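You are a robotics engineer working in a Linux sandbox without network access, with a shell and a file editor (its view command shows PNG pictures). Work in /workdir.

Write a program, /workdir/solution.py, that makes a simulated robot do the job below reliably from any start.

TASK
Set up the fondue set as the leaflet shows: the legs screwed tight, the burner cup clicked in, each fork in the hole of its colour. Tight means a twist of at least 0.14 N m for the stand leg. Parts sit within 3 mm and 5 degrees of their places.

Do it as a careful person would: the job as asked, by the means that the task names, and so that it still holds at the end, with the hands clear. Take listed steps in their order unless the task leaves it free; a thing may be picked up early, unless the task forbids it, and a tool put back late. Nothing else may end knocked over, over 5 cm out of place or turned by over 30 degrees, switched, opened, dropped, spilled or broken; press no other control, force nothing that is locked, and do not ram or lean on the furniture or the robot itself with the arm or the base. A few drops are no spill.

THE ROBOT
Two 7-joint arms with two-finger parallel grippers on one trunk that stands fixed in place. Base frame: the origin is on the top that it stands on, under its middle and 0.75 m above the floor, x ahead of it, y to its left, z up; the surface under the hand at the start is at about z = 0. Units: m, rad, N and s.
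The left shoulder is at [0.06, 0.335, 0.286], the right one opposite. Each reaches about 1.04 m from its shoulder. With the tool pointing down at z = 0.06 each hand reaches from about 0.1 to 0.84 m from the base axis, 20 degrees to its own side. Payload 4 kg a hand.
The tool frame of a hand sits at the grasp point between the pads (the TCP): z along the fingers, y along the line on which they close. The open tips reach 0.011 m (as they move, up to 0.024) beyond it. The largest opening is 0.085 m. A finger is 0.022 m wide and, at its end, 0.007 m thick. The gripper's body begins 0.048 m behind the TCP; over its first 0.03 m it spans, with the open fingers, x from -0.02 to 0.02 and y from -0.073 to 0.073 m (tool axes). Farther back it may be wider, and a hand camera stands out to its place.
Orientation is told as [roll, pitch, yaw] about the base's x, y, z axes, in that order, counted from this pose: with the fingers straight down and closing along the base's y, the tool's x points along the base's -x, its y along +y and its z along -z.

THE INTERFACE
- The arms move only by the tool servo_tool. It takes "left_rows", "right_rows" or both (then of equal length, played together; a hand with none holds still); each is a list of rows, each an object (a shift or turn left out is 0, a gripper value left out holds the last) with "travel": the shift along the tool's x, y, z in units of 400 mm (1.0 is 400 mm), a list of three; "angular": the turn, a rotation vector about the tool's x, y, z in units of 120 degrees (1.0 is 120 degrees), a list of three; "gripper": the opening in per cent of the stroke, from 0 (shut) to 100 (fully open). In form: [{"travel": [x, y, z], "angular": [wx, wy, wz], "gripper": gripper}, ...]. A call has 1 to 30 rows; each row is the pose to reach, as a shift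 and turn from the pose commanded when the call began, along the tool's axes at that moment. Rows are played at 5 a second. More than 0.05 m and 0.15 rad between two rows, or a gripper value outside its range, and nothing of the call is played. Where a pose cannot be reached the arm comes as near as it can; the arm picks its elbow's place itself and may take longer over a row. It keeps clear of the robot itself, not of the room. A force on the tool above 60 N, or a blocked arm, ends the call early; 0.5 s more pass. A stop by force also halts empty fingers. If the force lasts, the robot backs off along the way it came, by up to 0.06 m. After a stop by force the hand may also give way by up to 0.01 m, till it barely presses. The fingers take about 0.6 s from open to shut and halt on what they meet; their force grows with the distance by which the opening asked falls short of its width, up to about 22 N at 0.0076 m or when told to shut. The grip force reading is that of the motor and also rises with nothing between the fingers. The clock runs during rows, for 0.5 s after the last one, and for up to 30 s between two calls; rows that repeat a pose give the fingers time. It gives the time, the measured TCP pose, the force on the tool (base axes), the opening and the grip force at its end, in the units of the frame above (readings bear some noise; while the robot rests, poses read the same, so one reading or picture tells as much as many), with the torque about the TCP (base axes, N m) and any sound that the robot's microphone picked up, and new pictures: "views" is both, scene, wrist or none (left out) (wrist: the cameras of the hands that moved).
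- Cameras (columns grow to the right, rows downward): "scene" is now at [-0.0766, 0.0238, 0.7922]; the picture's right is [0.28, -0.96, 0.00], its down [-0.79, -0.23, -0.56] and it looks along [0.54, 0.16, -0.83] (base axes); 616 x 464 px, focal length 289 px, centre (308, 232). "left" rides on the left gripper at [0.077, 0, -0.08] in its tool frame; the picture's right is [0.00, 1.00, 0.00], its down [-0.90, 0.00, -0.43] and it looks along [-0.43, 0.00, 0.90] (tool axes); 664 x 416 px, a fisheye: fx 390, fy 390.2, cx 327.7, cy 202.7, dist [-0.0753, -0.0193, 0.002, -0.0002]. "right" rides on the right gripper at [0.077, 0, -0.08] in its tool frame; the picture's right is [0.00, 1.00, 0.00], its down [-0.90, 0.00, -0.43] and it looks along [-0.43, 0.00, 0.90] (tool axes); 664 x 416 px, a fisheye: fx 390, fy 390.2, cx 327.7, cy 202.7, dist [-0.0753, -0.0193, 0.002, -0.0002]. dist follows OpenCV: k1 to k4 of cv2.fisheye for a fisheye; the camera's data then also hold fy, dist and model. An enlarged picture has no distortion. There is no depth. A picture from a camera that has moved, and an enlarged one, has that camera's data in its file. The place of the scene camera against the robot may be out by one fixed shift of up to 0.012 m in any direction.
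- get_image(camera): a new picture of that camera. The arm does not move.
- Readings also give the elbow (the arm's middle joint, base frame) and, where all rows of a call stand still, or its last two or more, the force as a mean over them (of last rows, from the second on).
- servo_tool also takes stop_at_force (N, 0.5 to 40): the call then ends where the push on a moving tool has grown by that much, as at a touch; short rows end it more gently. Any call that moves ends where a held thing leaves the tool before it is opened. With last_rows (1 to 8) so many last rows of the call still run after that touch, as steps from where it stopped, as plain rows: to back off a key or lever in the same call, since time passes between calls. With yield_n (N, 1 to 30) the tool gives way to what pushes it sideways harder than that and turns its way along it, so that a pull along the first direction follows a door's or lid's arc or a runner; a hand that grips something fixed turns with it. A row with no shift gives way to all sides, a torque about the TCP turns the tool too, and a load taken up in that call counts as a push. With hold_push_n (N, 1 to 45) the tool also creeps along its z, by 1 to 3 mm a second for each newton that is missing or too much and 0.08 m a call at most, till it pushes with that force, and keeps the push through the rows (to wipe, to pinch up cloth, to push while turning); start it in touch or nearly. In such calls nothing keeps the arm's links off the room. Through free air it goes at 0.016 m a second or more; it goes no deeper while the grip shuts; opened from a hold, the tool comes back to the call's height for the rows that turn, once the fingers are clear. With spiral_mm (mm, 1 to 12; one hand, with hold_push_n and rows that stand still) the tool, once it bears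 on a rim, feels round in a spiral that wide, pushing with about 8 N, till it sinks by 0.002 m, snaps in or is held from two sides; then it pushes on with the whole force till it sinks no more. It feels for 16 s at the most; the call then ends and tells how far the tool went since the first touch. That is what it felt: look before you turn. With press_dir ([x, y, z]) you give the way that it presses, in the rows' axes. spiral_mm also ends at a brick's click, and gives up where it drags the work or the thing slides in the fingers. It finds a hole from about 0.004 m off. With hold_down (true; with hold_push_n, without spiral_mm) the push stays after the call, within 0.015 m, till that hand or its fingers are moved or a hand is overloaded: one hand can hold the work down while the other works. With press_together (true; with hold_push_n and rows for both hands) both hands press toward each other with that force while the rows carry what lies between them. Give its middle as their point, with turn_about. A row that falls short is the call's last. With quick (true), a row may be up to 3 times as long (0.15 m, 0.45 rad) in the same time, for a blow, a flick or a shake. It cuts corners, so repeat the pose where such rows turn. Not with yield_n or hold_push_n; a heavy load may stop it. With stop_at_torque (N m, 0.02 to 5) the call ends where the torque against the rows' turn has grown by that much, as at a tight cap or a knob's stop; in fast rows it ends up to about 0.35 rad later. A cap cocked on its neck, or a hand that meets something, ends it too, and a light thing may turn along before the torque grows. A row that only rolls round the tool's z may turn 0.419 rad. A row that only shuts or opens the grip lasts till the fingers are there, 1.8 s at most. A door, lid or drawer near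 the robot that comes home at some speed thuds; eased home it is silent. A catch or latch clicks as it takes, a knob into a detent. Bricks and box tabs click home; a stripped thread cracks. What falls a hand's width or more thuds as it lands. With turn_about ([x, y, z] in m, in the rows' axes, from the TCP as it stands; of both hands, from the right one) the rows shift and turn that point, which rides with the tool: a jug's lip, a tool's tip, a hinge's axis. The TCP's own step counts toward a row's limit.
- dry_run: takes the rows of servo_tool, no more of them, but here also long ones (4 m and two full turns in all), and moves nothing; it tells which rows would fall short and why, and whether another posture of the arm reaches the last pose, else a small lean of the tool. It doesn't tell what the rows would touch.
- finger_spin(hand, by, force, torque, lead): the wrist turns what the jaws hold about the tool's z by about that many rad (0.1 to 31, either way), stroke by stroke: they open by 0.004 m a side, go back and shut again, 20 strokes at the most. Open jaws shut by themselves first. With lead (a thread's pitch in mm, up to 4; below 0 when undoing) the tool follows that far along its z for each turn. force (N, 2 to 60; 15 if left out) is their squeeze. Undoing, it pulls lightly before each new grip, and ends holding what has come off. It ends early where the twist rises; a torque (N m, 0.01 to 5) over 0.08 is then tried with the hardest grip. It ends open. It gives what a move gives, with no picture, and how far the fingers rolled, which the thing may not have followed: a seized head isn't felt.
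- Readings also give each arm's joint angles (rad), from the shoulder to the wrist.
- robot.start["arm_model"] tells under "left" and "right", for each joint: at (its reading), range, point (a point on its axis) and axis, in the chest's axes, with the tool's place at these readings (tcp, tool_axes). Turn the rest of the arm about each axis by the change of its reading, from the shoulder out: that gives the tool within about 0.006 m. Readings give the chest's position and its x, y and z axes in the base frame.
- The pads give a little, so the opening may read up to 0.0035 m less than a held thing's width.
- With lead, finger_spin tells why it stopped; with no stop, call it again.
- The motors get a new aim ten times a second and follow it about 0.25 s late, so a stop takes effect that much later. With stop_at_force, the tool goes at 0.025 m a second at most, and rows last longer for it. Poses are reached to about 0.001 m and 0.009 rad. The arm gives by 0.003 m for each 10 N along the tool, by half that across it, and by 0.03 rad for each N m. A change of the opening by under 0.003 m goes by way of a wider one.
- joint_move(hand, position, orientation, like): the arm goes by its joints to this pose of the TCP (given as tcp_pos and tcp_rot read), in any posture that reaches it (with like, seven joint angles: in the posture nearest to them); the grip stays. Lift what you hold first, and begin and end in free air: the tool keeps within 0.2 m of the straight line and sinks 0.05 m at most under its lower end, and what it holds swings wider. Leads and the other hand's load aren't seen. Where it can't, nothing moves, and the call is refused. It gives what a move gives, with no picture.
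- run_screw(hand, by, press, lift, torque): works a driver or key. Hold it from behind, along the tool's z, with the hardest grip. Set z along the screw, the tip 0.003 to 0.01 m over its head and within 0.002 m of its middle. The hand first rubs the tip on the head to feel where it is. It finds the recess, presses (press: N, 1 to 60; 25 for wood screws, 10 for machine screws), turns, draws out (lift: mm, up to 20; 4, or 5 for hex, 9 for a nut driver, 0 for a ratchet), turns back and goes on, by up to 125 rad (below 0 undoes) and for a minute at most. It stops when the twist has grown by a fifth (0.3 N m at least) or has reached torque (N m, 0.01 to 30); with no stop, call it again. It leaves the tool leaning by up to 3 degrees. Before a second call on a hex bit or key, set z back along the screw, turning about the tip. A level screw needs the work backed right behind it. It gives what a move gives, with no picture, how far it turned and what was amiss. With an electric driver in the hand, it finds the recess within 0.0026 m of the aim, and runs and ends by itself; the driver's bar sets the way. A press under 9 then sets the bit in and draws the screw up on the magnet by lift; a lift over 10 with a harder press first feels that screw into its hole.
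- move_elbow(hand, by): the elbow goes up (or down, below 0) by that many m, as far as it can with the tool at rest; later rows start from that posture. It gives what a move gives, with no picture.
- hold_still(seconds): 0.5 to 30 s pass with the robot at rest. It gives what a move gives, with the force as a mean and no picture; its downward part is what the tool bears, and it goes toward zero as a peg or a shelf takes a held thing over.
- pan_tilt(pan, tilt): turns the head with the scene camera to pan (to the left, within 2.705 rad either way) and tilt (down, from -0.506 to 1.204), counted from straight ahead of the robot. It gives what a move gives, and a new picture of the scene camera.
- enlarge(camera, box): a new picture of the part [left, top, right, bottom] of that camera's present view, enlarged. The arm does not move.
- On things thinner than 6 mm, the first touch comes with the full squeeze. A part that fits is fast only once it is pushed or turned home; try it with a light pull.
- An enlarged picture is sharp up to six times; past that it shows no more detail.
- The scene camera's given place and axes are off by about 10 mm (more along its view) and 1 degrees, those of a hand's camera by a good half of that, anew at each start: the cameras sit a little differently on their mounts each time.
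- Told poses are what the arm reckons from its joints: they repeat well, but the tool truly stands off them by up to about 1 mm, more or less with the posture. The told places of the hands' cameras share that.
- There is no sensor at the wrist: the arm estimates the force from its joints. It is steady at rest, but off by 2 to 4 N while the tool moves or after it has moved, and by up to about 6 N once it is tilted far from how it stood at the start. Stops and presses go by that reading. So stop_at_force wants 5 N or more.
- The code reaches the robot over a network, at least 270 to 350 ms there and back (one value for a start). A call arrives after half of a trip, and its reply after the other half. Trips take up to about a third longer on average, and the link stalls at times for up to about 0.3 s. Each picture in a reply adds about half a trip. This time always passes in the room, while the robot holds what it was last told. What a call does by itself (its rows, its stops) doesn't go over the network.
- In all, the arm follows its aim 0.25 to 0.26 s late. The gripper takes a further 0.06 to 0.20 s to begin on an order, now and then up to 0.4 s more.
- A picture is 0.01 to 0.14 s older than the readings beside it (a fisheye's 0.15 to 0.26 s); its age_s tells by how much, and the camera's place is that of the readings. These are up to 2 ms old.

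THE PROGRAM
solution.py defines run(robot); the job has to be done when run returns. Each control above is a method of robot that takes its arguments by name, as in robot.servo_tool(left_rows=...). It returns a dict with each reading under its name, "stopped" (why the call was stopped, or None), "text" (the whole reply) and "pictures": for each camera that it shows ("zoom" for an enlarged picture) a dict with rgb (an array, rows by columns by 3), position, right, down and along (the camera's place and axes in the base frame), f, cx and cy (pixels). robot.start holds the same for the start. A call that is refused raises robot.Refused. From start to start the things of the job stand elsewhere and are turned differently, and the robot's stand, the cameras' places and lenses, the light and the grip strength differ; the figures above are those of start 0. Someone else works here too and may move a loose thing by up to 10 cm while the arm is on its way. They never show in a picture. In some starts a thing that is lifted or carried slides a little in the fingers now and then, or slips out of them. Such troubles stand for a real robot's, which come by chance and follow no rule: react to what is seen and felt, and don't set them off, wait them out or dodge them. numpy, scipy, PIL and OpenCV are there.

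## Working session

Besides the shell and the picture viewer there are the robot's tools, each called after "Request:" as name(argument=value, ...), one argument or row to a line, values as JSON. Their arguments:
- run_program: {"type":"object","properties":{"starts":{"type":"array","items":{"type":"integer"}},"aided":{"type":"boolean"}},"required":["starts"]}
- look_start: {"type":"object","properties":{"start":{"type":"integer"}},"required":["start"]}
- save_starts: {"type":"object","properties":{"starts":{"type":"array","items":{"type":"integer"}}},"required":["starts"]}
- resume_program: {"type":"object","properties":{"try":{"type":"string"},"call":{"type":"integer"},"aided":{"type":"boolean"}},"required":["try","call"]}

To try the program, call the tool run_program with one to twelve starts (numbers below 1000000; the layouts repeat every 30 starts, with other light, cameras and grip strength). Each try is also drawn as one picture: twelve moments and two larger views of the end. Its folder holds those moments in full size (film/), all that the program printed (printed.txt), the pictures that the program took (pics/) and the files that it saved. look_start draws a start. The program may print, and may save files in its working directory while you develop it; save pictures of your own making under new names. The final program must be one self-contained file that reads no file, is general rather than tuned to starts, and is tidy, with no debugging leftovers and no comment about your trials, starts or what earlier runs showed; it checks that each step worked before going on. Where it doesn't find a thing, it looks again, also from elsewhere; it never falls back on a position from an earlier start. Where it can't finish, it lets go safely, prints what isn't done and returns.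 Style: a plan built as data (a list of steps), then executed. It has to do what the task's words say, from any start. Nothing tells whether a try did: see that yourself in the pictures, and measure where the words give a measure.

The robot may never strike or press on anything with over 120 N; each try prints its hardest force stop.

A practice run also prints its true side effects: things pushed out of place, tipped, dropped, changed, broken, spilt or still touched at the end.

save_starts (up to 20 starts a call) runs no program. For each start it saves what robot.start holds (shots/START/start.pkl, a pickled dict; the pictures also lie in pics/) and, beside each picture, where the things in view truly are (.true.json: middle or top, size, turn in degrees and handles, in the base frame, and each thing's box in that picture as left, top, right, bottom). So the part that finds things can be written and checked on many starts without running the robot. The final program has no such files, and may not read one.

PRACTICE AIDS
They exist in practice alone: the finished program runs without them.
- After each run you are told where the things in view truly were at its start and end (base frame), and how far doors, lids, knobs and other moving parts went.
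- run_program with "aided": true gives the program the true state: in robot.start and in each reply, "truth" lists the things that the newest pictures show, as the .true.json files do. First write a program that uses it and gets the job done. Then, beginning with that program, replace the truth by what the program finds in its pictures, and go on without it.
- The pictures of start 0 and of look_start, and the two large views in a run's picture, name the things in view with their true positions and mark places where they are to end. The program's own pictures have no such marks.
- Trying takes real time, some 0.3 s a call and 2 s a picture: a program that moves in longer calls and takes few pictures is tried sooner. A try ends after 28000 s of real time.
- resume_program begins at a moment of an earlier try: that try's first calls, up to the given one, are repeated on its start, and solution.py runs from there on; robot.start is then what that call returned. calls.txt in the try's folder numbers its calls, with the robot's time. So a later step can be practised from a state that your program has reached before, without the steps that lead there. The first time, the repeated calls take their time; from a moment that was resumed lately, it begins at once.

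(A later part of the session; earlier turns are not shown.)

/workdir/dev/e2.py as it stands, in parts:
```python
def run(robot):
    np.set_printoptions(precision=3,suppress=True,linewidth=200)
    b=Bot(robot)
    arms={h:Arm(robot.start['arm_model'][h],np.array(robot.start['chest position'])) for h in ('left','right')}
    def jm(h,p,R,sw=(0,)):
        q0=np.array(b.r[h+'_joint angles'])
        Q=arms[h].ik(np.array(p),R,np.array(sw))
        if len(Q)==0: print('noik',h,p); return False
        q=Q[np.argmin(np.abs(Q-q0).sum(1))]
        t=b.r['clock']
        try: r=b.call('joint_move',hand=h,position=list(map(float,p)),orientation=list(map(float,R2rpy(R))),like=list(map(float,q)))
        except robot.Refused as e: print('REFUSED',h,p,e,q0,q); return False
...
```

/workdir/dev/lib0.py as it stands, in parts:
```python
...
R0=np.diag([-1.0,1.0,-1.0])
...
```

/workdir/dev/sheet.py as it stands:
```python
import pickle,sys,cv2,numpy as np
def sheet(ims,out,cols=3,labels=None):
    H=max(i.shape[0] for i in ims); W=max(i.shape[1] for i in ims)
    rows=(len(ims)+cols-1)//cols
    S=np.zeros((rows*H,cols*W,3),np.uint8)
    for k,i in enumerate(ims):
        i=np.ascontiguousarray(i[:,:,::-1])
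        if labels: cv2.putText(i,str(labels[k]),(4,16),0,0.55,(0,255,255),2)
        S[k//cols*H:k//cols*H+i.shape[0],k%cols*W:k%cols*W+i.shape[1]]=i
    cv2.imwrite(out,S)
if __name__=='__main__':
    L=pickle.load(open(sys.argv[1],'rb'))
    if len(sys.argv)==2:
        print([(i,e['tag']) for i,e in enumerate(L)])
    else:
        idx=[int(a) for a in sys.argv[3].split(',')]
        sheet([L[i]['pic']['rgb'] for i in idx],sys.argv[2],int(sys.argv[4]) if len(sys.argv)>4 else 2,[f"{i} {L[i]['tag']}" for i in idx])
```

Request:
run_program(
  starts=[3],
  aided=true,
)

```text
start 3: the program ran to its end; ended at 251 s after 95 calls; force stops 0; side effects: none; picture: runs/006_start3/film.png
truly, at the start (base frame, m): red fondue fork middle [0.448, -0.504, 0.022], turned -89.0 degrees; yellow fondue fork middle [0.446, -0.408, 0.022], turned -89.0 degrees; green fondue fork middle [0.449, -0.568, 0.022], turned -89.0 degrees; blue fondue fork middle [0.447, -0.472, 0.022], turned -89.0 degrees; white fondue fork middle [0.447, -0.44, 0.022], turned -89.0 degrees; purple fondue fork middle [0.448, -0.536, 0.022], turned -89.0 degrees; fuel tin middle [0.19, -0.364, 0.019], turned -53.0 degrees; burner damper middle [0.43, -0.709, 0.009], turned -1.0 degrees; pot ring middle [0.287, 0.062, 0.008], turned -85.0 degrees; fondue pot middle [0.456, 0.081, 0.031], turned 82.0 degrees; dip crock middle [0.208, 0.238, 0.029], turned 23.0 degrees; fondue lid middle [0.12, -0.528, 0.019], turned 34.0 degrees; stand leg middle [0.137, 0.001, 0.047], turned 54.0 degrees; stand leg middle [0.172, -0.127, 0.047], turned 77.0 degrees; stand leg middle [0.204, -0.231, 0.047], turned -90.0 degrees; burner cup middle [0.283, -0.427, 0.012], turned 39.0 degrees
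truly, at the end (base frame, m): red fondue fork middle [0.448, -0.504, 0.022], turned -89.0 degrees; yellow fondue fork middle [0.446, -0.408, 0.022], turned -89.0 degrees; green fondue fork middle [0.449, -0.568, 0.022], turned -89.0 degrees; blue fondue fork middle [0.447, -0.472, 0.022], turned -89.0 degrees; white fondue fork middle [0.447, -0.44, 0.022], turned -89.0 degrees; purple fondue fork middle [0.448, -0.536, 0.022], turned -89.0 degrees; fuel tin middle [0.19, -0.364, 0.019], turned -53.0 degrees; burner damper middle [0.43, -0.709, 0.009], turned -1.0 degrees; pot ring middle [0.287, 0.062, 0.008], turned -85.0 degrees; dip crock middle [0.208, 0.238, 0.029], turned 23.0 degrees; fondue lid middle [0.12, -0.528, 0.019], turned 34.0 degrees; stand leg middle [0.137, 0.001, 0.047], turned 54.0 degrees; stand leg middle [0.172, -0.127, 0.047], turned 77.0 degrees; stand leg middle [0.204, -0.231, 0.047], turned -90.0 degrees; burner cup middle [0.283, -0.427, 0.012], turned 39.0 degrees; fondue base middle [0.395, -0.203, 0.064], turned -90.0 degrees
.004 -1.99 ] fk [-0.284 -0.584  0.998]
left dt 2.9 dq [-0.171  0.307  0.063 -0.164 -0.225  0.025  0.266] qerr [-0.008  0.005 -0.017 -0.01   0.014  0.006 -0.004] perr [ 0.431 -0.3   -0.599] rerr [ 1.939  2.999 -1.498] fk [0.972 0.469 0.414]
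left dt 3.9 dq [ 0.223 -0.21   0.017  0.36   0.286 -0.338 -0.605] qerr [-0.019 -0.    -0.035  0.001  0.027 -0.001 -0.015] perr [ 0.347  0.276 -0.31 ] rerr [ 0. -0. -2.] fk [ 0.173 -0.217  0.614]
noik left [ 0.413 -0.303  0.197]
left dt 2.9 dq [ 0.156  0.014  0.035 -0.131 -0.33   0.21   0.288] qerr [-0.021  0.004 -0.049 -0.005  0.039 -0.001 -0.026] perr [-0.425 -0.1   -0.191] rerr [ 2.94  -1.    -0.595] fk [ 0.106 -0.041 -0.499]
left dt 3.9 dq [ 0.289 -0.275  0.05   0.605  0.453 -0.621  0.288] qerr [-0.036  0.002 -0.057 -0.001  0.055  0.009 -0.046] perr [ 0.145 -0.217 -0.759] rerr [ 0.56  -3.449 -0.111] fk [-0.276  0.203  0.863]
left dt 4.8 dq [-0.288 -0.175  0.055  0.549  0.954 -0.89  -0.075] qerr [-0.031 -0.001 -0.042 -0.003  0.007  0.021 -0.007] perr [ 0.002 -0.     0.529] rerr [ 3.051 -0.61   1.563] fk [-0.232  0.386 -0.048]
REFUSED left [ 0.189 -0.346  0.139] it found no way there; nothing moved [ 1.117  0.367 -0.045  2.255  1.311 -0.18   2.129] [ 1.381  1.103 -0.     0.556  0.     1.483 -3.023]
left dt 7.4 dq [ 0.207  0.25   0.044 -0.506  1.54  -0.115 -1.695] qerr [ 0.018 -0.001  0.031 -0.004 -0.064 -0.012  0.06 ] perr [-0.564  0.2   -0.085] rerr [ 2.746  3.715 -2.912] fk [ 0.842 -0.6    0.797]
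left dt 12.6 dq [-0.494 -0.292 -0.029 -0.259 -2.786  1.636  1.801] qerr [-0.038  0.002 -0.053 -0.003  0.017 -0.001 -0.021] perr [ 0.4 -0.1  0. ] rerr [ 0.004 -2.     4.   ] fk [ 0.232 -0.634  0.626]
left dt 14.8 dq [ 0.037 -0.002  0.053  0.003 -0.017  0.001 -4.762] qerr [ 0.015  0.001  0.02  -0.001 -0.007  0.001  0.01 ] perr [ 0.1  0.1 -0.2] rerr [ 0.  0. -3.] fk [ 0.097 -0.43   0.245]
left dt 5.7 dq [-0.266 -0.078 -0.02   0.03  -0.437  0.456  1.637] qerr [-0.011 -0.003 -0.017  0.001  0.004 -0.004 -0.005] perr [-0.396  0.054 -0.143] rerr [ 0.719 -2.913  1.   ] fk [-0.405 -0.161  0.507]
noik left [0.186 0.255 0.444]
noik right [0.42, -0.3, 0.3]
right dt 3.6 dq [ 0.741 -0.024  0.034  0.03  -0.009 -0.003  0.591] qerr [-0.     0.    -0.003 -0.002  0.002  0.001 -0.004] perr [0.  0.6 0.2] rerr [-0.963  0.268 -1.   ] fk [ 0.355 -0.195  0.234]
right dt 2.8 dq [ 0.371  0.249  0.003 -0.159  0.436  0.332 -0.448] qerr [-0.013  0.    -0.024 -0.001  0.009  0.003 -0.009] perr [0.3 0.1 0.2] rerr [-2.59  -1.848  0.696] fk [0.381 0.399 0.37 ]
```

```bash
cd /workdir; cut -c1-220 runs/006_start3/printed.txt | head -24; python3 dev/sheet.py runs/006_start3/log.pkl
```

```text
left dt 3.0 dq [-0.208 -0.565  0.214  0.826 -0.145 -0.272  0.365] qerr [-0.021 -0.002 -0.029  0.001  0.009 -0.002 -0.009] perr [-0.2 -0.2  0.3] rerr [ 1.997 -3.002 -1.997] fk [0.139 0.234 0.538]
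right dt 16.7 dq [ 0.416  0.299 -0.432 -0.021 -0.036  0.002  5.453] qerr [-0.003 -0.001  0.001  0.001 -0.002 -0.     0.003] perr [-0.237 -0.2    0.059] rerr [ 2.866 -1.    -0.885] fk [ 0.303 -0.52   0.327]
right dt 18.5 dq [ 0.114 -0.113 -0.001  0.142  0.143 -0.132 -5.741] qerr [ 0.043 -0.002  0.051  0.003 -0.009 -0.001  0.01 ] perr [-0.228 -0.101 -0.126] rerr [-3.642 -1.76   0.797] fk [-0.102  0.055  0.115]
right dt 16.7 dq [-0.198 -0.036 -0.05   0.05  -0.226 -0.072  5.116] qerr [-0.039  0.003 -0.05  -0.003  0.011 -0.    -0.018] perr [-0.528 -0.099 -0.026] rerr [-2.346  3.296 -4.203] fk [0.465 0.533 0.152]
right dt 2.9 dq [ 0.345 -0.127  0.051  0.16   0.154 -0.163  0.349] qerr [-0.062  0.001 -0.068 -0.001  0.007 -0.001 -0.011] perr [ 0.  -0.3  0.2] rerr [ 1.998 -2.002 -1.998] fk [-0.052  0.34  -0.014]
right dt 3.3 dq [-0.072  0.479  0.066 -0.193 -0.112 -0.05   0.209] qerr [-0.024  0.001 -0.038 -0.001  0.026 -0.004 -0.025] perr [ 0.131  0.2   -0.399] rerr [-1.937 -2.001  1.493] fk [0.339 0.075 0.101]
right dt 3.6 dq [ 0.143 -0.296  0.038  0.431  0.114 -0.466  0.112] qerr [-0.02   0.001 -0.023 -0.004  0.01   0.003 -0.013] perr [0.147 0.176 0.49 ] rerr [ 1.902  0.586 -1.8  ] fk [0.882 0.384 0.213]
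noik right [ 0.413 -0.303  0.197]
right dt 18.6 dq [-0.831 -0.195  0.025 -0.407 -0.045  0.698 -5.689] qerr [ 0.104 -0.004  0.113  0.004 -0.01  -0.001  0.017] perr [ 0.   0.2 -0.1] rerr [-1.997 -2.003  2.998] fk [ 0.161 -0.36   0.362]
right dt 2.6 dq [-0.054  0.613 -0.115 -0.276  0.107 -0.047 -0.115] qerr [ 0.033  0.001  0.056 -0.002 -0.036  0.     0.031] perr [ 0.269  0.    -0.367] rerr [ 1.911 -0.    -0.591] fk [0.221 0.067 0.326]
right dt 5.6 dq [-0.039 -0.212 -0.056  0.365  0.081 -0.429  1.121] qerr [-0.043  0.    -0.059 -0.002  0.034  0.005 -0.03 ] perr [-0.094  0.386  0.404] rerr [ 1.865 -0.723  2.   ] fk [0.597 0.331 0.446]
right dt 4.4 dq [-0.242 -0.292  0.059 -0.22  -0.176  0.497 -0.781] qerr [ 0.022 -0.003  0.025  0.005 -0.002 -0.005  0.001] perr [-0.2 -0.1  0.1] rerr [-5.002 -1.995 -2.005] fk [ 0.028 -0.155 -0.405]
right dt 16.7 dq [-0.898  0.138 -0.025  0.517 -0.129 -0.314  5.45 ] qerr [-0.02   0.002 -0.022 -0.002  0.005  0.002 -0.01 ] perr [-0.112  0.124  0.099] rerr [ 1.947 -0.459 -5.   ] fk [ 0.118 -0.005  0.039]
right dt 3.4 dq [-0.414  0.265  0.022 -0.16  -0.204  0.216 -0.018] qerr [-0.001 -0.    -0.001  0.001  0.002 -0.002 -0.006] perr [-0.258 -0.158  0.106] rerr [ 0.35   3.025 -3.07 ] fk [-0.166  0.563 -0.348]
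right dt 12.2 dq [-0.547  0.321  0.001  0.006  2.972 -2.456 -2.988] qerr [ 0.043 -0.003  0.06   0.003 -0.026 -0.022  0.042] perr [-0.211  0.297 -0.109] rerr [-2.538  1.65   2.546] fk [0.246 0.341 0.548]
right dt 11.6 dq [ 1.783 -0.755 -0.06  -0.323 -2.618  2.57  -2.442] qerr [-0.027 -0.001 -0.034  0.001  0.009 -0.003 -0.008] perr [-0.2  0.2  0. ] rerr [-3.    -0.003  2.   ] fk [ 0.025 -0.653  0.156]
noik left [ 0.402 -0.223  0.254]
left dt 4.8 dq [ 0.628  0.694  0.031 -0.998 -0.209  0.291 -1.299] qerr [-0.     0.001 -0.003 -0.005  0.004  0.004  0.001] perr [-0.428 -0.401  0.074] rerr [ 0.643 -0.765 -2.   ] fk [0.793 0.53  0.462]
noik left [ 0.385 -0.215  0.253]
left dt 3.7 dq [ 0.107 -0.201  0.003  0.394  0.195 -0.177  0.594] qerr [-0.031  0.002 -0.063 -0.003  0.035  0.001 -0.02 ] perr [-0.3 -0.2 -0.2] rerr [-3.995  5.004 -1.99 ] fk [-0.284 -0.584  0.998]
left dt 2.9 dq [-0.171  0.307  0.063 -0.164 -0.225  0.025  0.266] qerr [-0.008  0.005 -0.017 -0.01   0.014  0.006 -0.004] perr [ 0.431 -0.3   -0.599] rerr [ 1.939  2.999 -1.498] fk [0.972 0.469 0.414]
left dt 3.9 dq [ 0.223 -0.21   0.017  0.36   0.286 -0.338 -0.605] qerr [-0.019 -0.    -0.035  0.001  0.027 -0.001 -0.015] perr [ 0.347  0.276 -0.31 ] rerr [ 0. -0. -2.] fk [ 0.173 -0.217  0.614]
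noik left [ 0.413 -0.303  0.197]
left dt 2.9 dq [ 0.156  0.014  0.035 -0.131 -0.33   0.21   0.288] qerr [-0.021  0.004 -0.049 -0.005  0.039 -0.001 -0.026] perr [-0.425 -0.1   -0.191] rerr [ 2.94  -1.    -0.595] fk [ 0.106 -0.041 -0.499]
[(0, 'right_board_full'), (1, 'right_board'), (2, 'right_board_full'), (3, 'right_board'), (4, 'right_board_full'), (5, 'right_board'), (6, 'right_board_full'), (7, 'right_board'), (8, 'right_board_full'), (9, 'right_board'), (10, 'right_board_full'), (11, 'right_board'), (12, 'forks_full'), (13, 'forks'), (14, 'forks_full'), (15, 'forks'), (16, 'lid_full'), (17, 'lid'), (18, 'lid_full'), (19, 'lid'), (20, 'lid_full'), (21, 'lid'), (22, 'left_board_full'), (23, 'left_board'), (24, 'left_board_full'), (25, 'left_board'), (26, 'left_board_full'), (27, 'left_board'), (28, 'left_board_full'), (29, 'left_board'), (30, 'leg_full'), (31, 'leg'), (32, 'leg_full'), (33, 'leg'), (34, 'leg_full'), (35, 'leg'), (36, 'tin_full'), (37, 'tin'), (38, 'trunk_full'), (39, 'scene'), (40, 'grip'), (41, 'grip'), (42, 'grip'), (43, 'room'), (44, 'room'), (45, 'room')]
```

```bash
cd /workdir; python3 dev/sheet.py runs/006_start3/log.pkl v/a.png 1,13,19,21,33,35,37,38,11 3; python3 dev/sheet.py runs/006_start3/log.pkl v/b.png 40,41,42,43,44,45 3
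```

```text
(no output)
```

View /workdir/v/a.png

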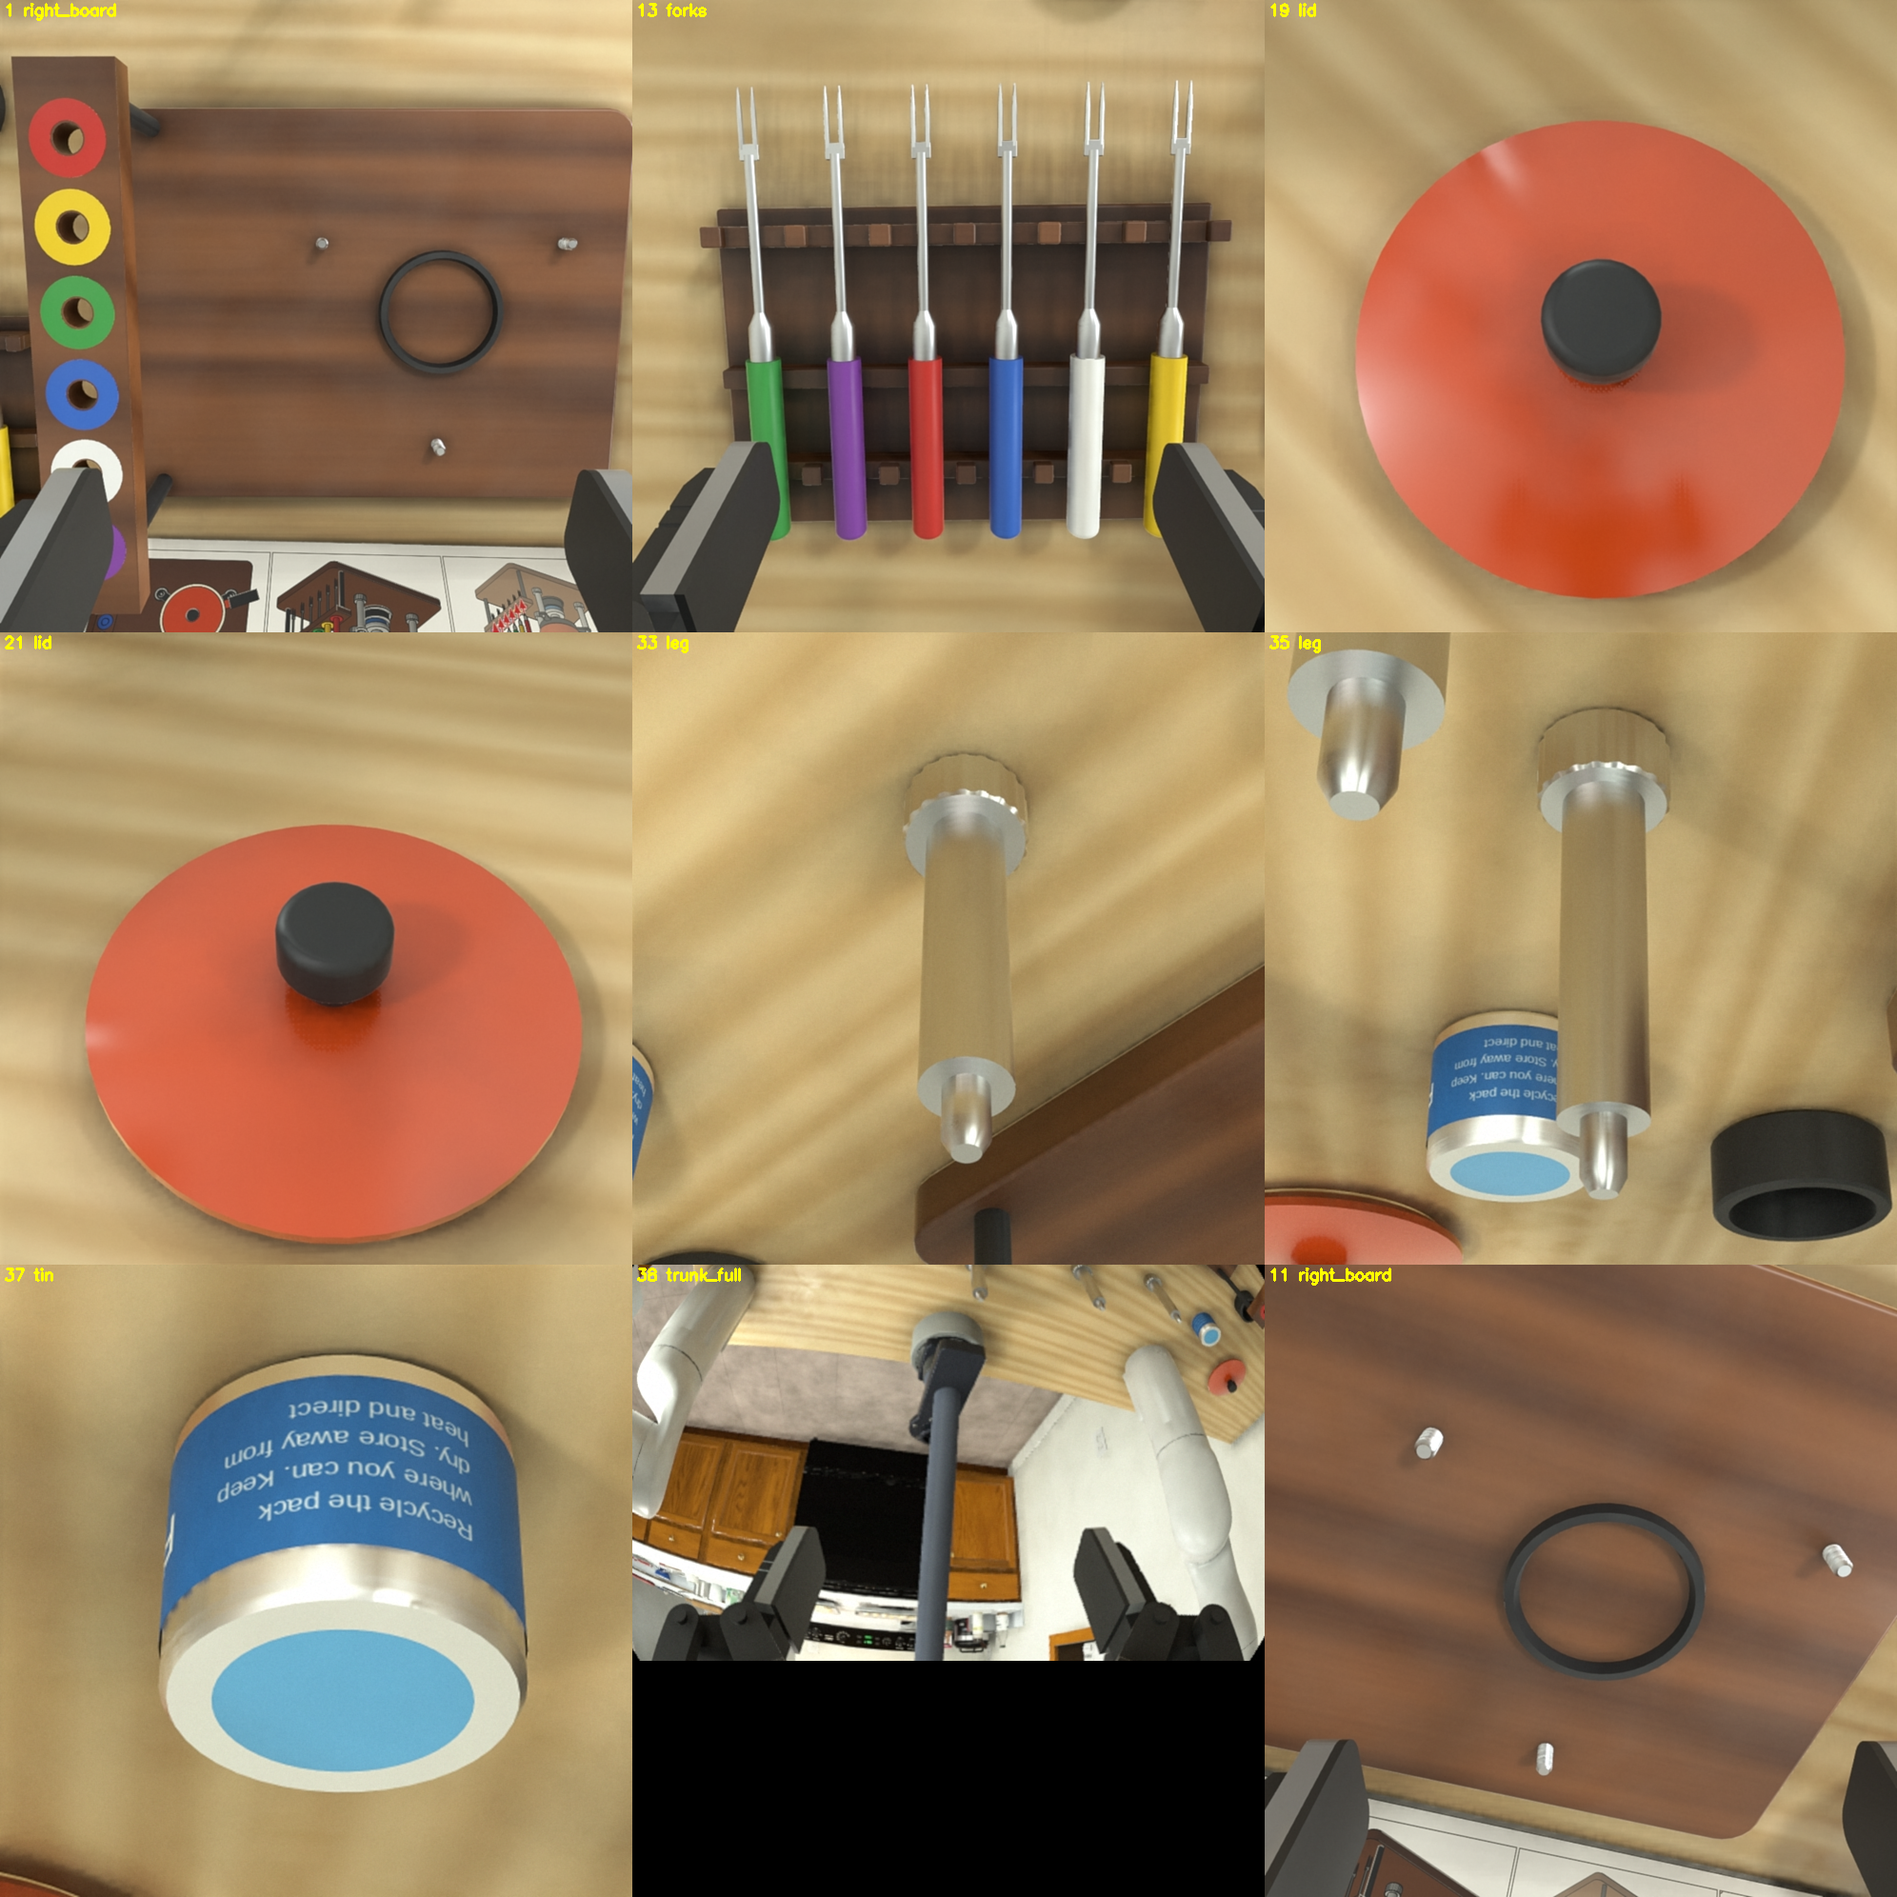

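View /workdir/v/b.png

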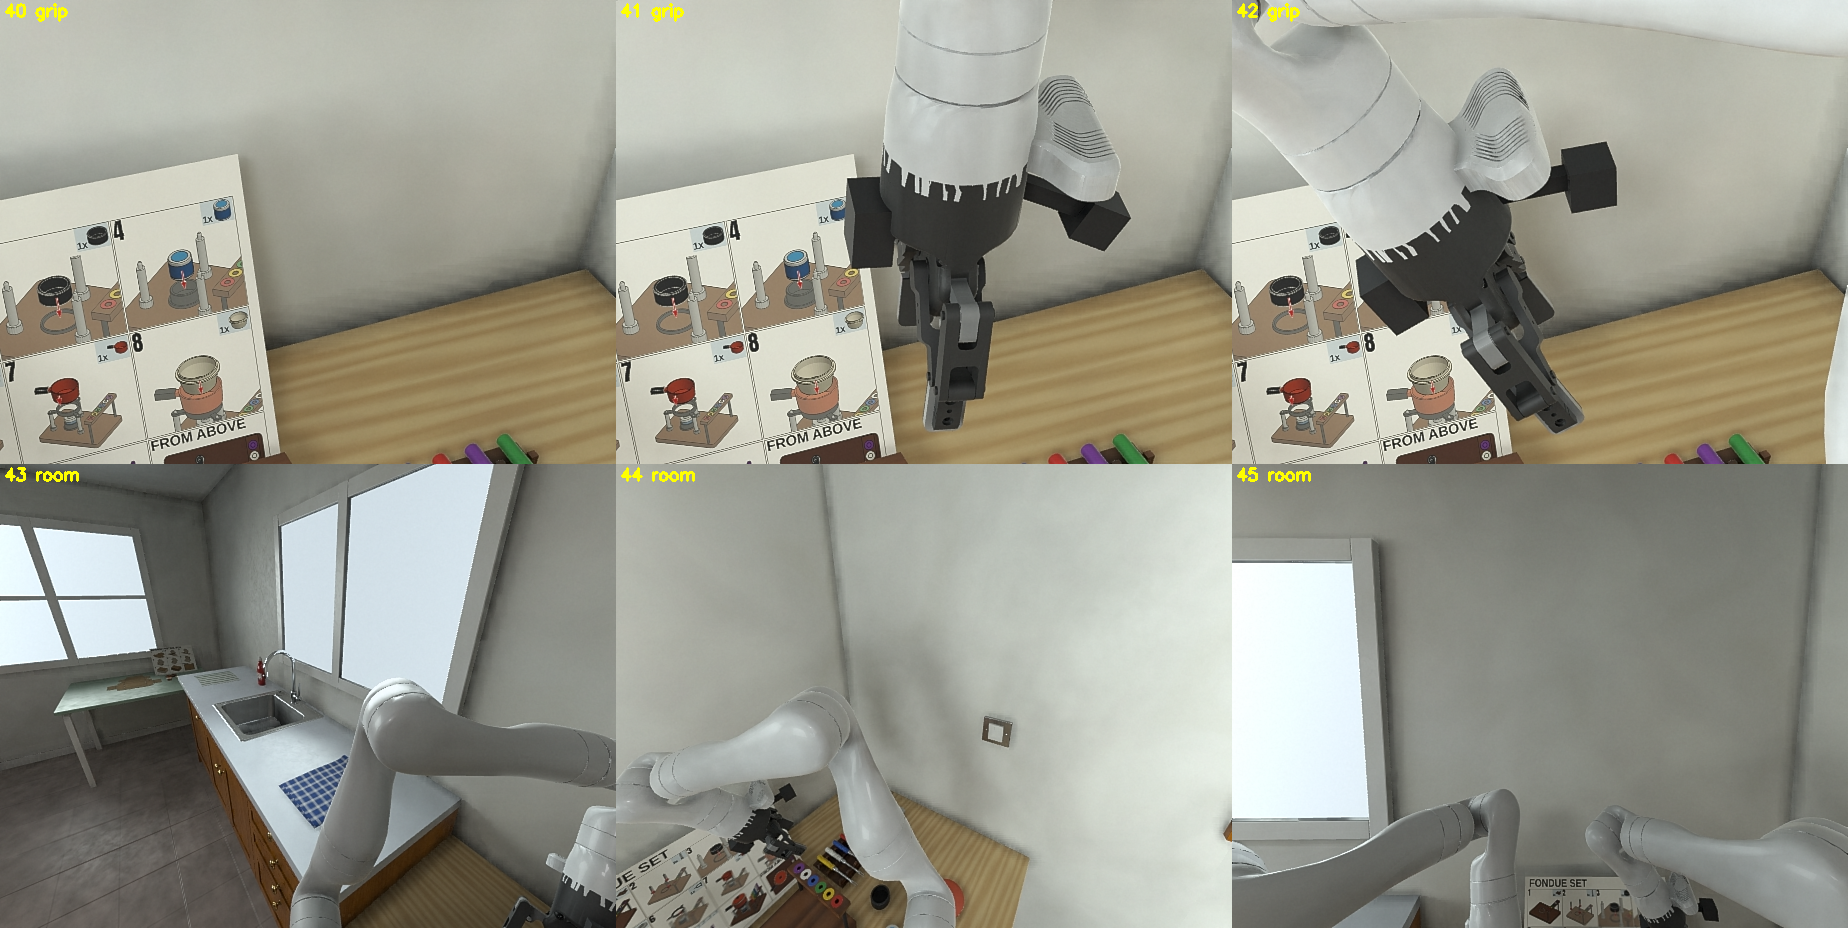

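```bash
cd /workdir
cat > dev/vis0.py <<'EOF'
import numpy as np, cv2, pickle
from scipy.spatial.transform import Rotation as Rot
from scipy.optimize import least_squares
class View:
    def __init__(s,pic):
        s.pic=pic; s.rgb=pic['rgb']; s.R0=np.array([pic['right'],pic['down'],pic['along']]).T
        u,_,vt=np.linalg.svd(s.R0); s.R0=u@vt
        s.p0=np.array(pic['position']); s.set(np.zeros(6))
        s.img=cv2.GaussianBlur(np.sqrt(s.rgb.astype(np.float32)+8)*16,(0,0),0.8)
    def set(s,fix):
        s.R=s.R0@Rot.from_rotvec(fix[3:]).as_matrix(); s.p=s.p0+s.R0@fix[:3]
    def project(s,P):
        c=s.pic; X=(np.atleast_2d(P)-s.p)@s.R
        if c.get('model')=='fisheye':
            r=np.hypot(X[:,0],X[:,1]); t=np.arctan2(r,X[:,2]); k=c['dist']; t2=t*t
            td=t*(1+t2*(k[0]+t2*(k[1]+t2*(k[2]+t2*k[3]))))/np.maximum(r,1e-12)
            return np.c_[c['f']*td*X[:,0]+c['cx'],c['fy']*td*X[:,1]+c['cy']]+OFF
        return np.c_[c['f']*X[:,0]/X[:,2]+c['cx'],c['f']*X[:,1]/X[:,2]+c['cy']]+OFF
    def back(s,uv,z):
        c=s.pic; d=s.R@np.array([(uv[0]-c['cx'])/c['f'],(uv[1]-c['cy'])/c['f'],1]); return s.p+d*(z-s.p[2])/d[2]
    def edges(s,P,T,reach):
        u=s.project(P); t=s.project(P+1e-4*T)-u; t/=np.linalg.norm(t,axis=1)[:,None]+1e-12; n=np.c_[-t[:,1],t[:,0]]
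        k=np.arange(-reach-1.5,reach+1.51,0.5)
        prof=0
        for a in (-1.5,0,1.5):
            g=(u[:,None]+a*t[:,None]+k[None,:,None]*n[:,None]).astype(np.float32)
            prof=prof+cv2.remap(s.img,g[...,0],g[...,1],cv2.INTER_LINEAR,borderMode=cv2.BORDER_REPLICATE)/3
        g=np.linalg.norm(prof[:,2:]-prof[:,:-2],axis=2); k=k[1:-1]
        peak=(g[:,1:-1]>=g[:,:-2])&(g[:,1:-1]>g[:,2:])
        w=g[:,1:-1]*peak*np.exp(-0.5*(k[1:-1]/(0.6*reach))**2); i=w.argmax(1)+1; j=np.arange(len(u))
        a,b,c=g[j,i-1],g[j,i],g[j,i+1]; d=k[i]+0.25*(a-c)/np.minimum(a-2*b+c,-1e-6)
        H,W=s.rgb.shape[:2]
        ok=(w.max(1)>2.0)&(u[:,0]>3)&(u[:,0]<W-4)&(u[:,1]>3)&(u[:,1]<H-4)
        return u+d[:,None]*n,n,ok
OFF=-0.5
def circle(c,r,n=40,a0=0,a1=2*np.pi):
    a=a0+(a1-a0)*(np.arange(n)+0.5)/n; e=np.c_[np.cos(a),np.sin(a),0*a]
    return np.array(c)+r*e,np.c_[-e[:,1],e[:,0],0*a]
def arc(c,r,eye,side,n=20,w=1.2):
    a=np.arctan2(eye[1]-c[1],eye[0]-c[0])+(0 if side>0 else np.pi); return circle(c,r,n,a-w,a+w)
def line(a,b,n=15):
    a=np.array(a,float);b=np.array(b,float);k=(np.arange(n)+0.5)/n
    return a+k[:,None]*(b-a),np.tile((b-a)/np.linalg.norm(b-a),(n,1))
def sides(a,b,r,eye,n=10,r2=None):
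    a=np.array(a,float);b=np.array(b,float); ax=(b-a)/np.linalg.norm(b-a); v=eye-a; v=v-ax*(v@ax); d=np.linalg.norm(v); v/=d; w=np.cross(ax,v)
    c=min(r/d,1); out=[]
    for sg in (1,-1):
        e=c*v+sg*np.sqrt(1-c*c)*w; out.append(line(a+r*e,b+(r if r2 is None else r2)*e,n))
    return cat(out)
def cat(l): return np.vstack([x[0] for x in l]),np.vstack([x[1] for x in l])
def Rz(a): return Rot.from_rotvec([0,0,a]).as_matrix()
def fit(views,model,par,free,reaches,prior={},verbose=True):
    """views: list of (View,camname,index); model(par,eye,i)->P,T"""
    par=dict(par)
    def setp(x):
        q=dict(par); q.update(zip(free,x)); return q
    def pts(q,v,cam,i):
        v.set(np.array([q.get(cam+k,0)+q.get(f'v{i}{k}',0) for k in ('x','y','z','a','b','c')])); return model(q,v.p,i)
    x=np.array([par.get(k,0) for k in free],float); x0=x.copy()
    for reach in reaches:
        q=setp(x); obs=[v.edges(*pts(q,v,cam,i),reach) for v,cam,i in views]
        def res(x):
            q=setp(x); out=[]
            for (v,cam,i),(e,n,ok) in zip(views,obs):
                P,T=pts(q,v,cam,i); out.append(((v.project(P)-e)*n).sum(1)[ok])
            out.append(np.array([(x[j]-x0[j])/prior[k]*0.3 for j,k in enumerate(free) if k in prior]))
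            return np.concatenate(out)
        r=least_squares(res,x,loss='cauchy',f_scale=max(0.5,reach/5),x_scale=1e-3,max_nfev=15); x=r.x
    q=setp(x)
    if verbose: print('n',len(r.fun),'med|r| %.2f'%np.median(np.abs(r.fun)),{k:round(float(q[k]*1000),2) for k in free})
    ims=[]
    for v,cam,i in views:
        im=v.rgb.copy(); u=v.project(pts(q,v,cam,i)[0])
        for a in u:
            if np.abs(a).max()<1e4: cv2.circle(im,(int(round(a[0]*8)),int(round(a[1]*8))),8,(0,255,0),-1,cv2.LINE_AA,3)
        ims.append(im)
    return q,ims
EOF
cat > dev/m1.py <<'EOF'
from vis0 import *
from sheet import sheet
np.set_printoptions(precision=4,suppress=True)
L=pickle.load(open('../runs/006_start3/log.pkl','rb'))
v=View(L[1]['pic']); k=664/644
for n,uv,z in (('red',(68,140),.128),('yel',(73,231),.128),('grn',(78,318),.128),('blue',(83,401),.128),('white',(87,482),.128),('redl',(29,140),.128),('hole',(52,140),.128),('ring',(449,318),.022),('ringl',(386,318),.022),('ringi',(393,318),.022),('s',(327,246),.026),('s',(581,248),.026),('s',(447,457),.026),('edge',(300,111),.016),('edge',(300,505),.016),('edge',(633,300),.016),('bar',(12,58),.128),('bar',(118,58),.128),('bar',(45,625),.128)):
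    print(n,v.back(np.array(uv)*k,z))
v=View(L[13]['pic'])
for n,uv,z in (('tip',(383,86),.022),('base',(383,145),.022),('base',(383,158),.022),('taper',(381,315),.022),('taper',(381,335),.022),('handle',(381,364),.022),('end',(381,547),.022),('hl',(364,420),.022),('hr',(398,420),.022),('fl',(369,350),.022),('fr',(392,350),.022),('sl',(377,200),.022),('sr',(386,200),.022),('bl',(372,150),.022),('br',(392,150),.022),('tl',(376,86),.022),('tr',(390,86),.022),('peg',(338,238),.022),('peg',(340,482),.022),('rib',(340,380),.016),('rack',(86,213),.006),('rack',(588,207),.006),('rack',(340,530),.006)):
    print(n,v.back(np.array(uv)*k,z))
EOF
cd dev; python3 m1.py
```

```text
red [ 0.3202 -0.3117  0.128 ]
yel [ 0.3517 -0.3118  0.128 ]
grn [ 0.383  -0.3118  0.128 ]
blue [ 0.414  -0.3117  0.128 ]
white [ 0.4456 -0.3119  0.128 ]
redl [ 0.3202 -0.3254  0.128 ]
hole [ 0.3202 -0.3173  0.128 ]
ring [ 0.3979 -0.155   0.022 ]
ringl [ 0.3979 -0.1887  0.022 ]
ringi [ 0.3979 -0.185   0.022 ]
s [ 0.3595 -0.2204  0.026 ]
s [ 0.3605 -0.0882  0.026 ]
s [ 0.4741 -0.1546  0.026 ]
edge [ 0.29   -0.2345  0.016 ]
edge [ 0.5064 -0.2355  0.016 ]
edge [ 0.3888 -0.0541  0.016 ]
bar [ 0.293  -0.3293  0.128 ]
bar [ 0.293 -0.293  0.128]
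bar [ 0.5044 -0.3316  0.128 ]
tip [ 0.3615 -0.4677  0.022 ]
base [ 0.3821 -0.4673  0.022 ]
base [ 0.3867 -0.4672  0.022 ]
taper [ 0.4453 -0.4669  0.022 ]
taper [ 0.4532 -0.4668  0.022 ]
handle [ 0.4647 -0.4666  0.022 ]
end [ 0.5421 -0.4653  0.022 ]
hl [ 0.4875 -0.473   0.022 ]
hr [ 0.4875 -0.4594  0.022 ]
fl [ 0.4591 -0.4714  0.022 ]
fr [ 0.4591 -0.4624  0.022 ]
sl [ 0.4019 -0.4692  0.022 ]
sr [ 0.4019 -0.4658  0.022 ]
bl [ 0.3839 -0.4713  0.022 ]
br [ 0.3839 -0.4639  0.022 ]
tl [ 0.3615 -0.4702  0.022 ]
tr [ 0.3615 -0.4651  0.022 ]
peg [ 0.416  -0.4837  0.022 ]
peg [ 0.5137 -0.4824  0.022 ]
rib [ 0.4728 -0.4824  0.016 ]
rack [ 0.4057 -0.5856  0.006 ]
rack [ 0.4033 -0.3819  0.006 ]
rack [ 0.544  -0.4816  0.006 ]
```

```bash
cd /workdir/dev; cat > m2.py <<'EOF'
from vis0 import *
from sheet import sheet
L=pickle.load(open('../runs/006_start3/log.pkl','rb'))
def board(q,eye,i):
    R=Rz(q['yaw']); c=np.array([q['x'],q['y'],0]); e=R.T@(eye-c); l=[]
    for k in range(6): l.append(circle([q['hx']+(k-2.5)*q['pitch'],q['hy'],q['hz']],q['dr'],24))
    l.append(arc([0,0,q['rz']],q['ro'],e,-1,24)); l.append(arc([0,0,q['rz']],q['ri'],e,1,24))
    l.append(arc([0,0,q['bz']],q['ro'],e,1,24,0.9)); l.append(arc([0,0,q['bz']],q['ri'],e,-1,24,0.9))
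    for k in range(3):
        s=q['sR']*np.array([np.cos(k*2.0944),np.sin(k*2.0944),0])
        l.append(arc(s+[0,0,q['sz']],q['st'],e,-1,6,1.0)); l.append(arc(s+[0,0,q['bz']],q['sr'],e,1,6,1.0))
        l.append(sides(s+[0,0,q['bz']+.001],s+[0,0,q['sz']-.002],q['sr'],e,4))
    P,T=cat(l); return P@R.T+c,T@R.T
par=dict(x=.3979,y=-.1545,yaw=0,hx=0.0003,pitch=.0313,hy=-.157,hz=.128,dr=.0135,rz=.022,ro=.0335,ri=.030,bz=.016,sR=.076,sz=.026,st=.0022,sr=.003)
R=[(View(L[i]['pic']),'R',i) for i in (1,3,5,7,9,11)]; Lf=[(View(L[i]['pic']),'L',i) for i in (23,25,27,29)]
cam=lambda c:[c+k for k in 'xyzabc']
pr={k:0.01 for k in cam('R')+cam('L')}
q,ims=fit(R,board,par,['x','y','yaw','hy','pitch']+cam('R'),[20,14,10,6],pr)
q,ims=fit(Lf,board,q,cam('L'),[25,20,14,10,6],pr)
geo=['hx','pitch','hy','dr','rz','ro','ri','bz','sR','sz','st','sr']
q,ims=fit(R+Lf,board,q,['x','y','yaw']+geo+cam('R')+cam('L'),[6,4,3],pr)
pickle.dump(q,open('q006.pkl','wb'))
pv=[f'v{i}{k}' for _,_,i in R+Lf for k in 'xyzabc']; pr.update({k:(0.0003 if k[-1] in 'xyz' else 0.001) for k in pv})
q,ims=fit(R+Lf,board,q,['x','y','yaw']+geo+cam('R')+cam('L')+pv,[3,2],pr)
sheet([ims[0],ims[5]],'../v/a.png',2)
EOF
time python3 m2.py
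```

```text
n 1314 med|r| 0.71 {'x': 394.1, 'y': -160.24, 'yaw': -1.87, 'hy': -155.72, 'pitch': 31.15, 'Rx': -3.68, 'Ry': -4.85, 'Rz': 0.91, 'Ra': -1.3, 'Rb': -6.07, 'Rc': 1.66}
n 754 med|r| 0.94 {'Lx': -1.47, 'Ly': 0.0, 'Lz': -1.14, 'La': 8.67, 'Lb': -2.08, 'Lc': 0.34}
n 2063 med|r| 0.39 {'x': 394.33, 'y': -160.14, 'yaw': -1.11, 'hx': 0.12, 'pitch': 31.16, 'hy': -155.86, 'dr': 13.69, 'rz': 19.79, 'ro': 34.04, 'ri': 29.02, 'bz': 16.71, 'sR': 75.54, 'sz': 28.8, 'st': 2.19, 'sr': 3.0, 'Rx': -3.74, 'Ry': -4.77, 'Rz': 1.04, 'Ra': -1.22, 'Rb': -5.84, 'Rc': 0.72, 'Lx': -1.89, 'Ly': -0.51, 'Lz': -0.69, 'La': 6.88, 'Lb': -0.84, 'Lc': -3.15}
n 2095 med|r| 0.14 {'x': 394.65, 'y': -160.37, 'yaw': 4.67, 'hx': 0.04, 'pitch': 31.06, 'hy': -155.05, 'dr': 13.64, 'rz': 19.61, 'ro': 33.99, 'ri': 28.56, 'bz': 17.81, 'sR': 75.1, 'sz': 29.62, 'st': 2.02, 'sr': 3.04, 'Rx': -3.7, 'Ry': -4.42, 'Rz': 2.12, 'Ra': -2.19, 'Rb': -5.96, 'Rc': -5.12, 'Lx': -1.41, 'Ly': 0.43, 'Lz': -0.43, 'La': 8.31, 'Lb': -3.97, 'Lc': -9.8, 'v1x': 0.15, 'v1y': 0.03, 'v1z': -0.01, 'v1a': -0.4, 'v1b': 0.3, 'v1c': -0.62, 'v3x': -0.33, 'v3y': -0.05, 'v3z': -0.08, 'v3a': -0.22, 'v3b': -0.53, 'v3c': -0.04, 'v5x': 0.03, 'v5y': -0.02, 'v5z': 0.1, 'v5a': 0.56, 'v5b': 1.22, 'v5c': -0.02, 'v7x': 0.06, 'v7y': 0.08, 'v7z': -0.04, 'v7a': 0.71, 'v7b': -0.19, 'v7c': 0.16, 'v9x': 0.15, 'v9y': 0.06, 'v9z': 0.1, 'v9a': -0.16, 'v9b': 0.4, 'v9c': -0.19, 'v11x': -0.15, 'v11y': -0.1, 'v11z': -0.05, 'v11a': -0.38, 'v11b': -1.24, 'v11c': 0.68, 'v23x': 0.52, 'v23y': 0.11, 'v23z': -0.14, 'v23a': -0.04, 'v23b': 0.14, 'v23c': -0.09, 'v25x': -0.09, 'v25y': -0.06, 'v25z': 0.12, 'v25a': -0.04, 'v25b': -0.01, 'v25c': -0.34, 'v27x': -0.18, 'v27y': -0.33, 'v27z': 0.13, 'v27a': 0.35, 'v27b': 0.07, 'v27c': -0.08, 'v29x': 0.0, 'v29y': 0.21, 'v29z': -0.1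, 'v29a': -0.26, 'v29b': -0.23, 'v29c': 0.49}
real	0m18.614s
user	0m24.247s
sys	0m0.132s
```

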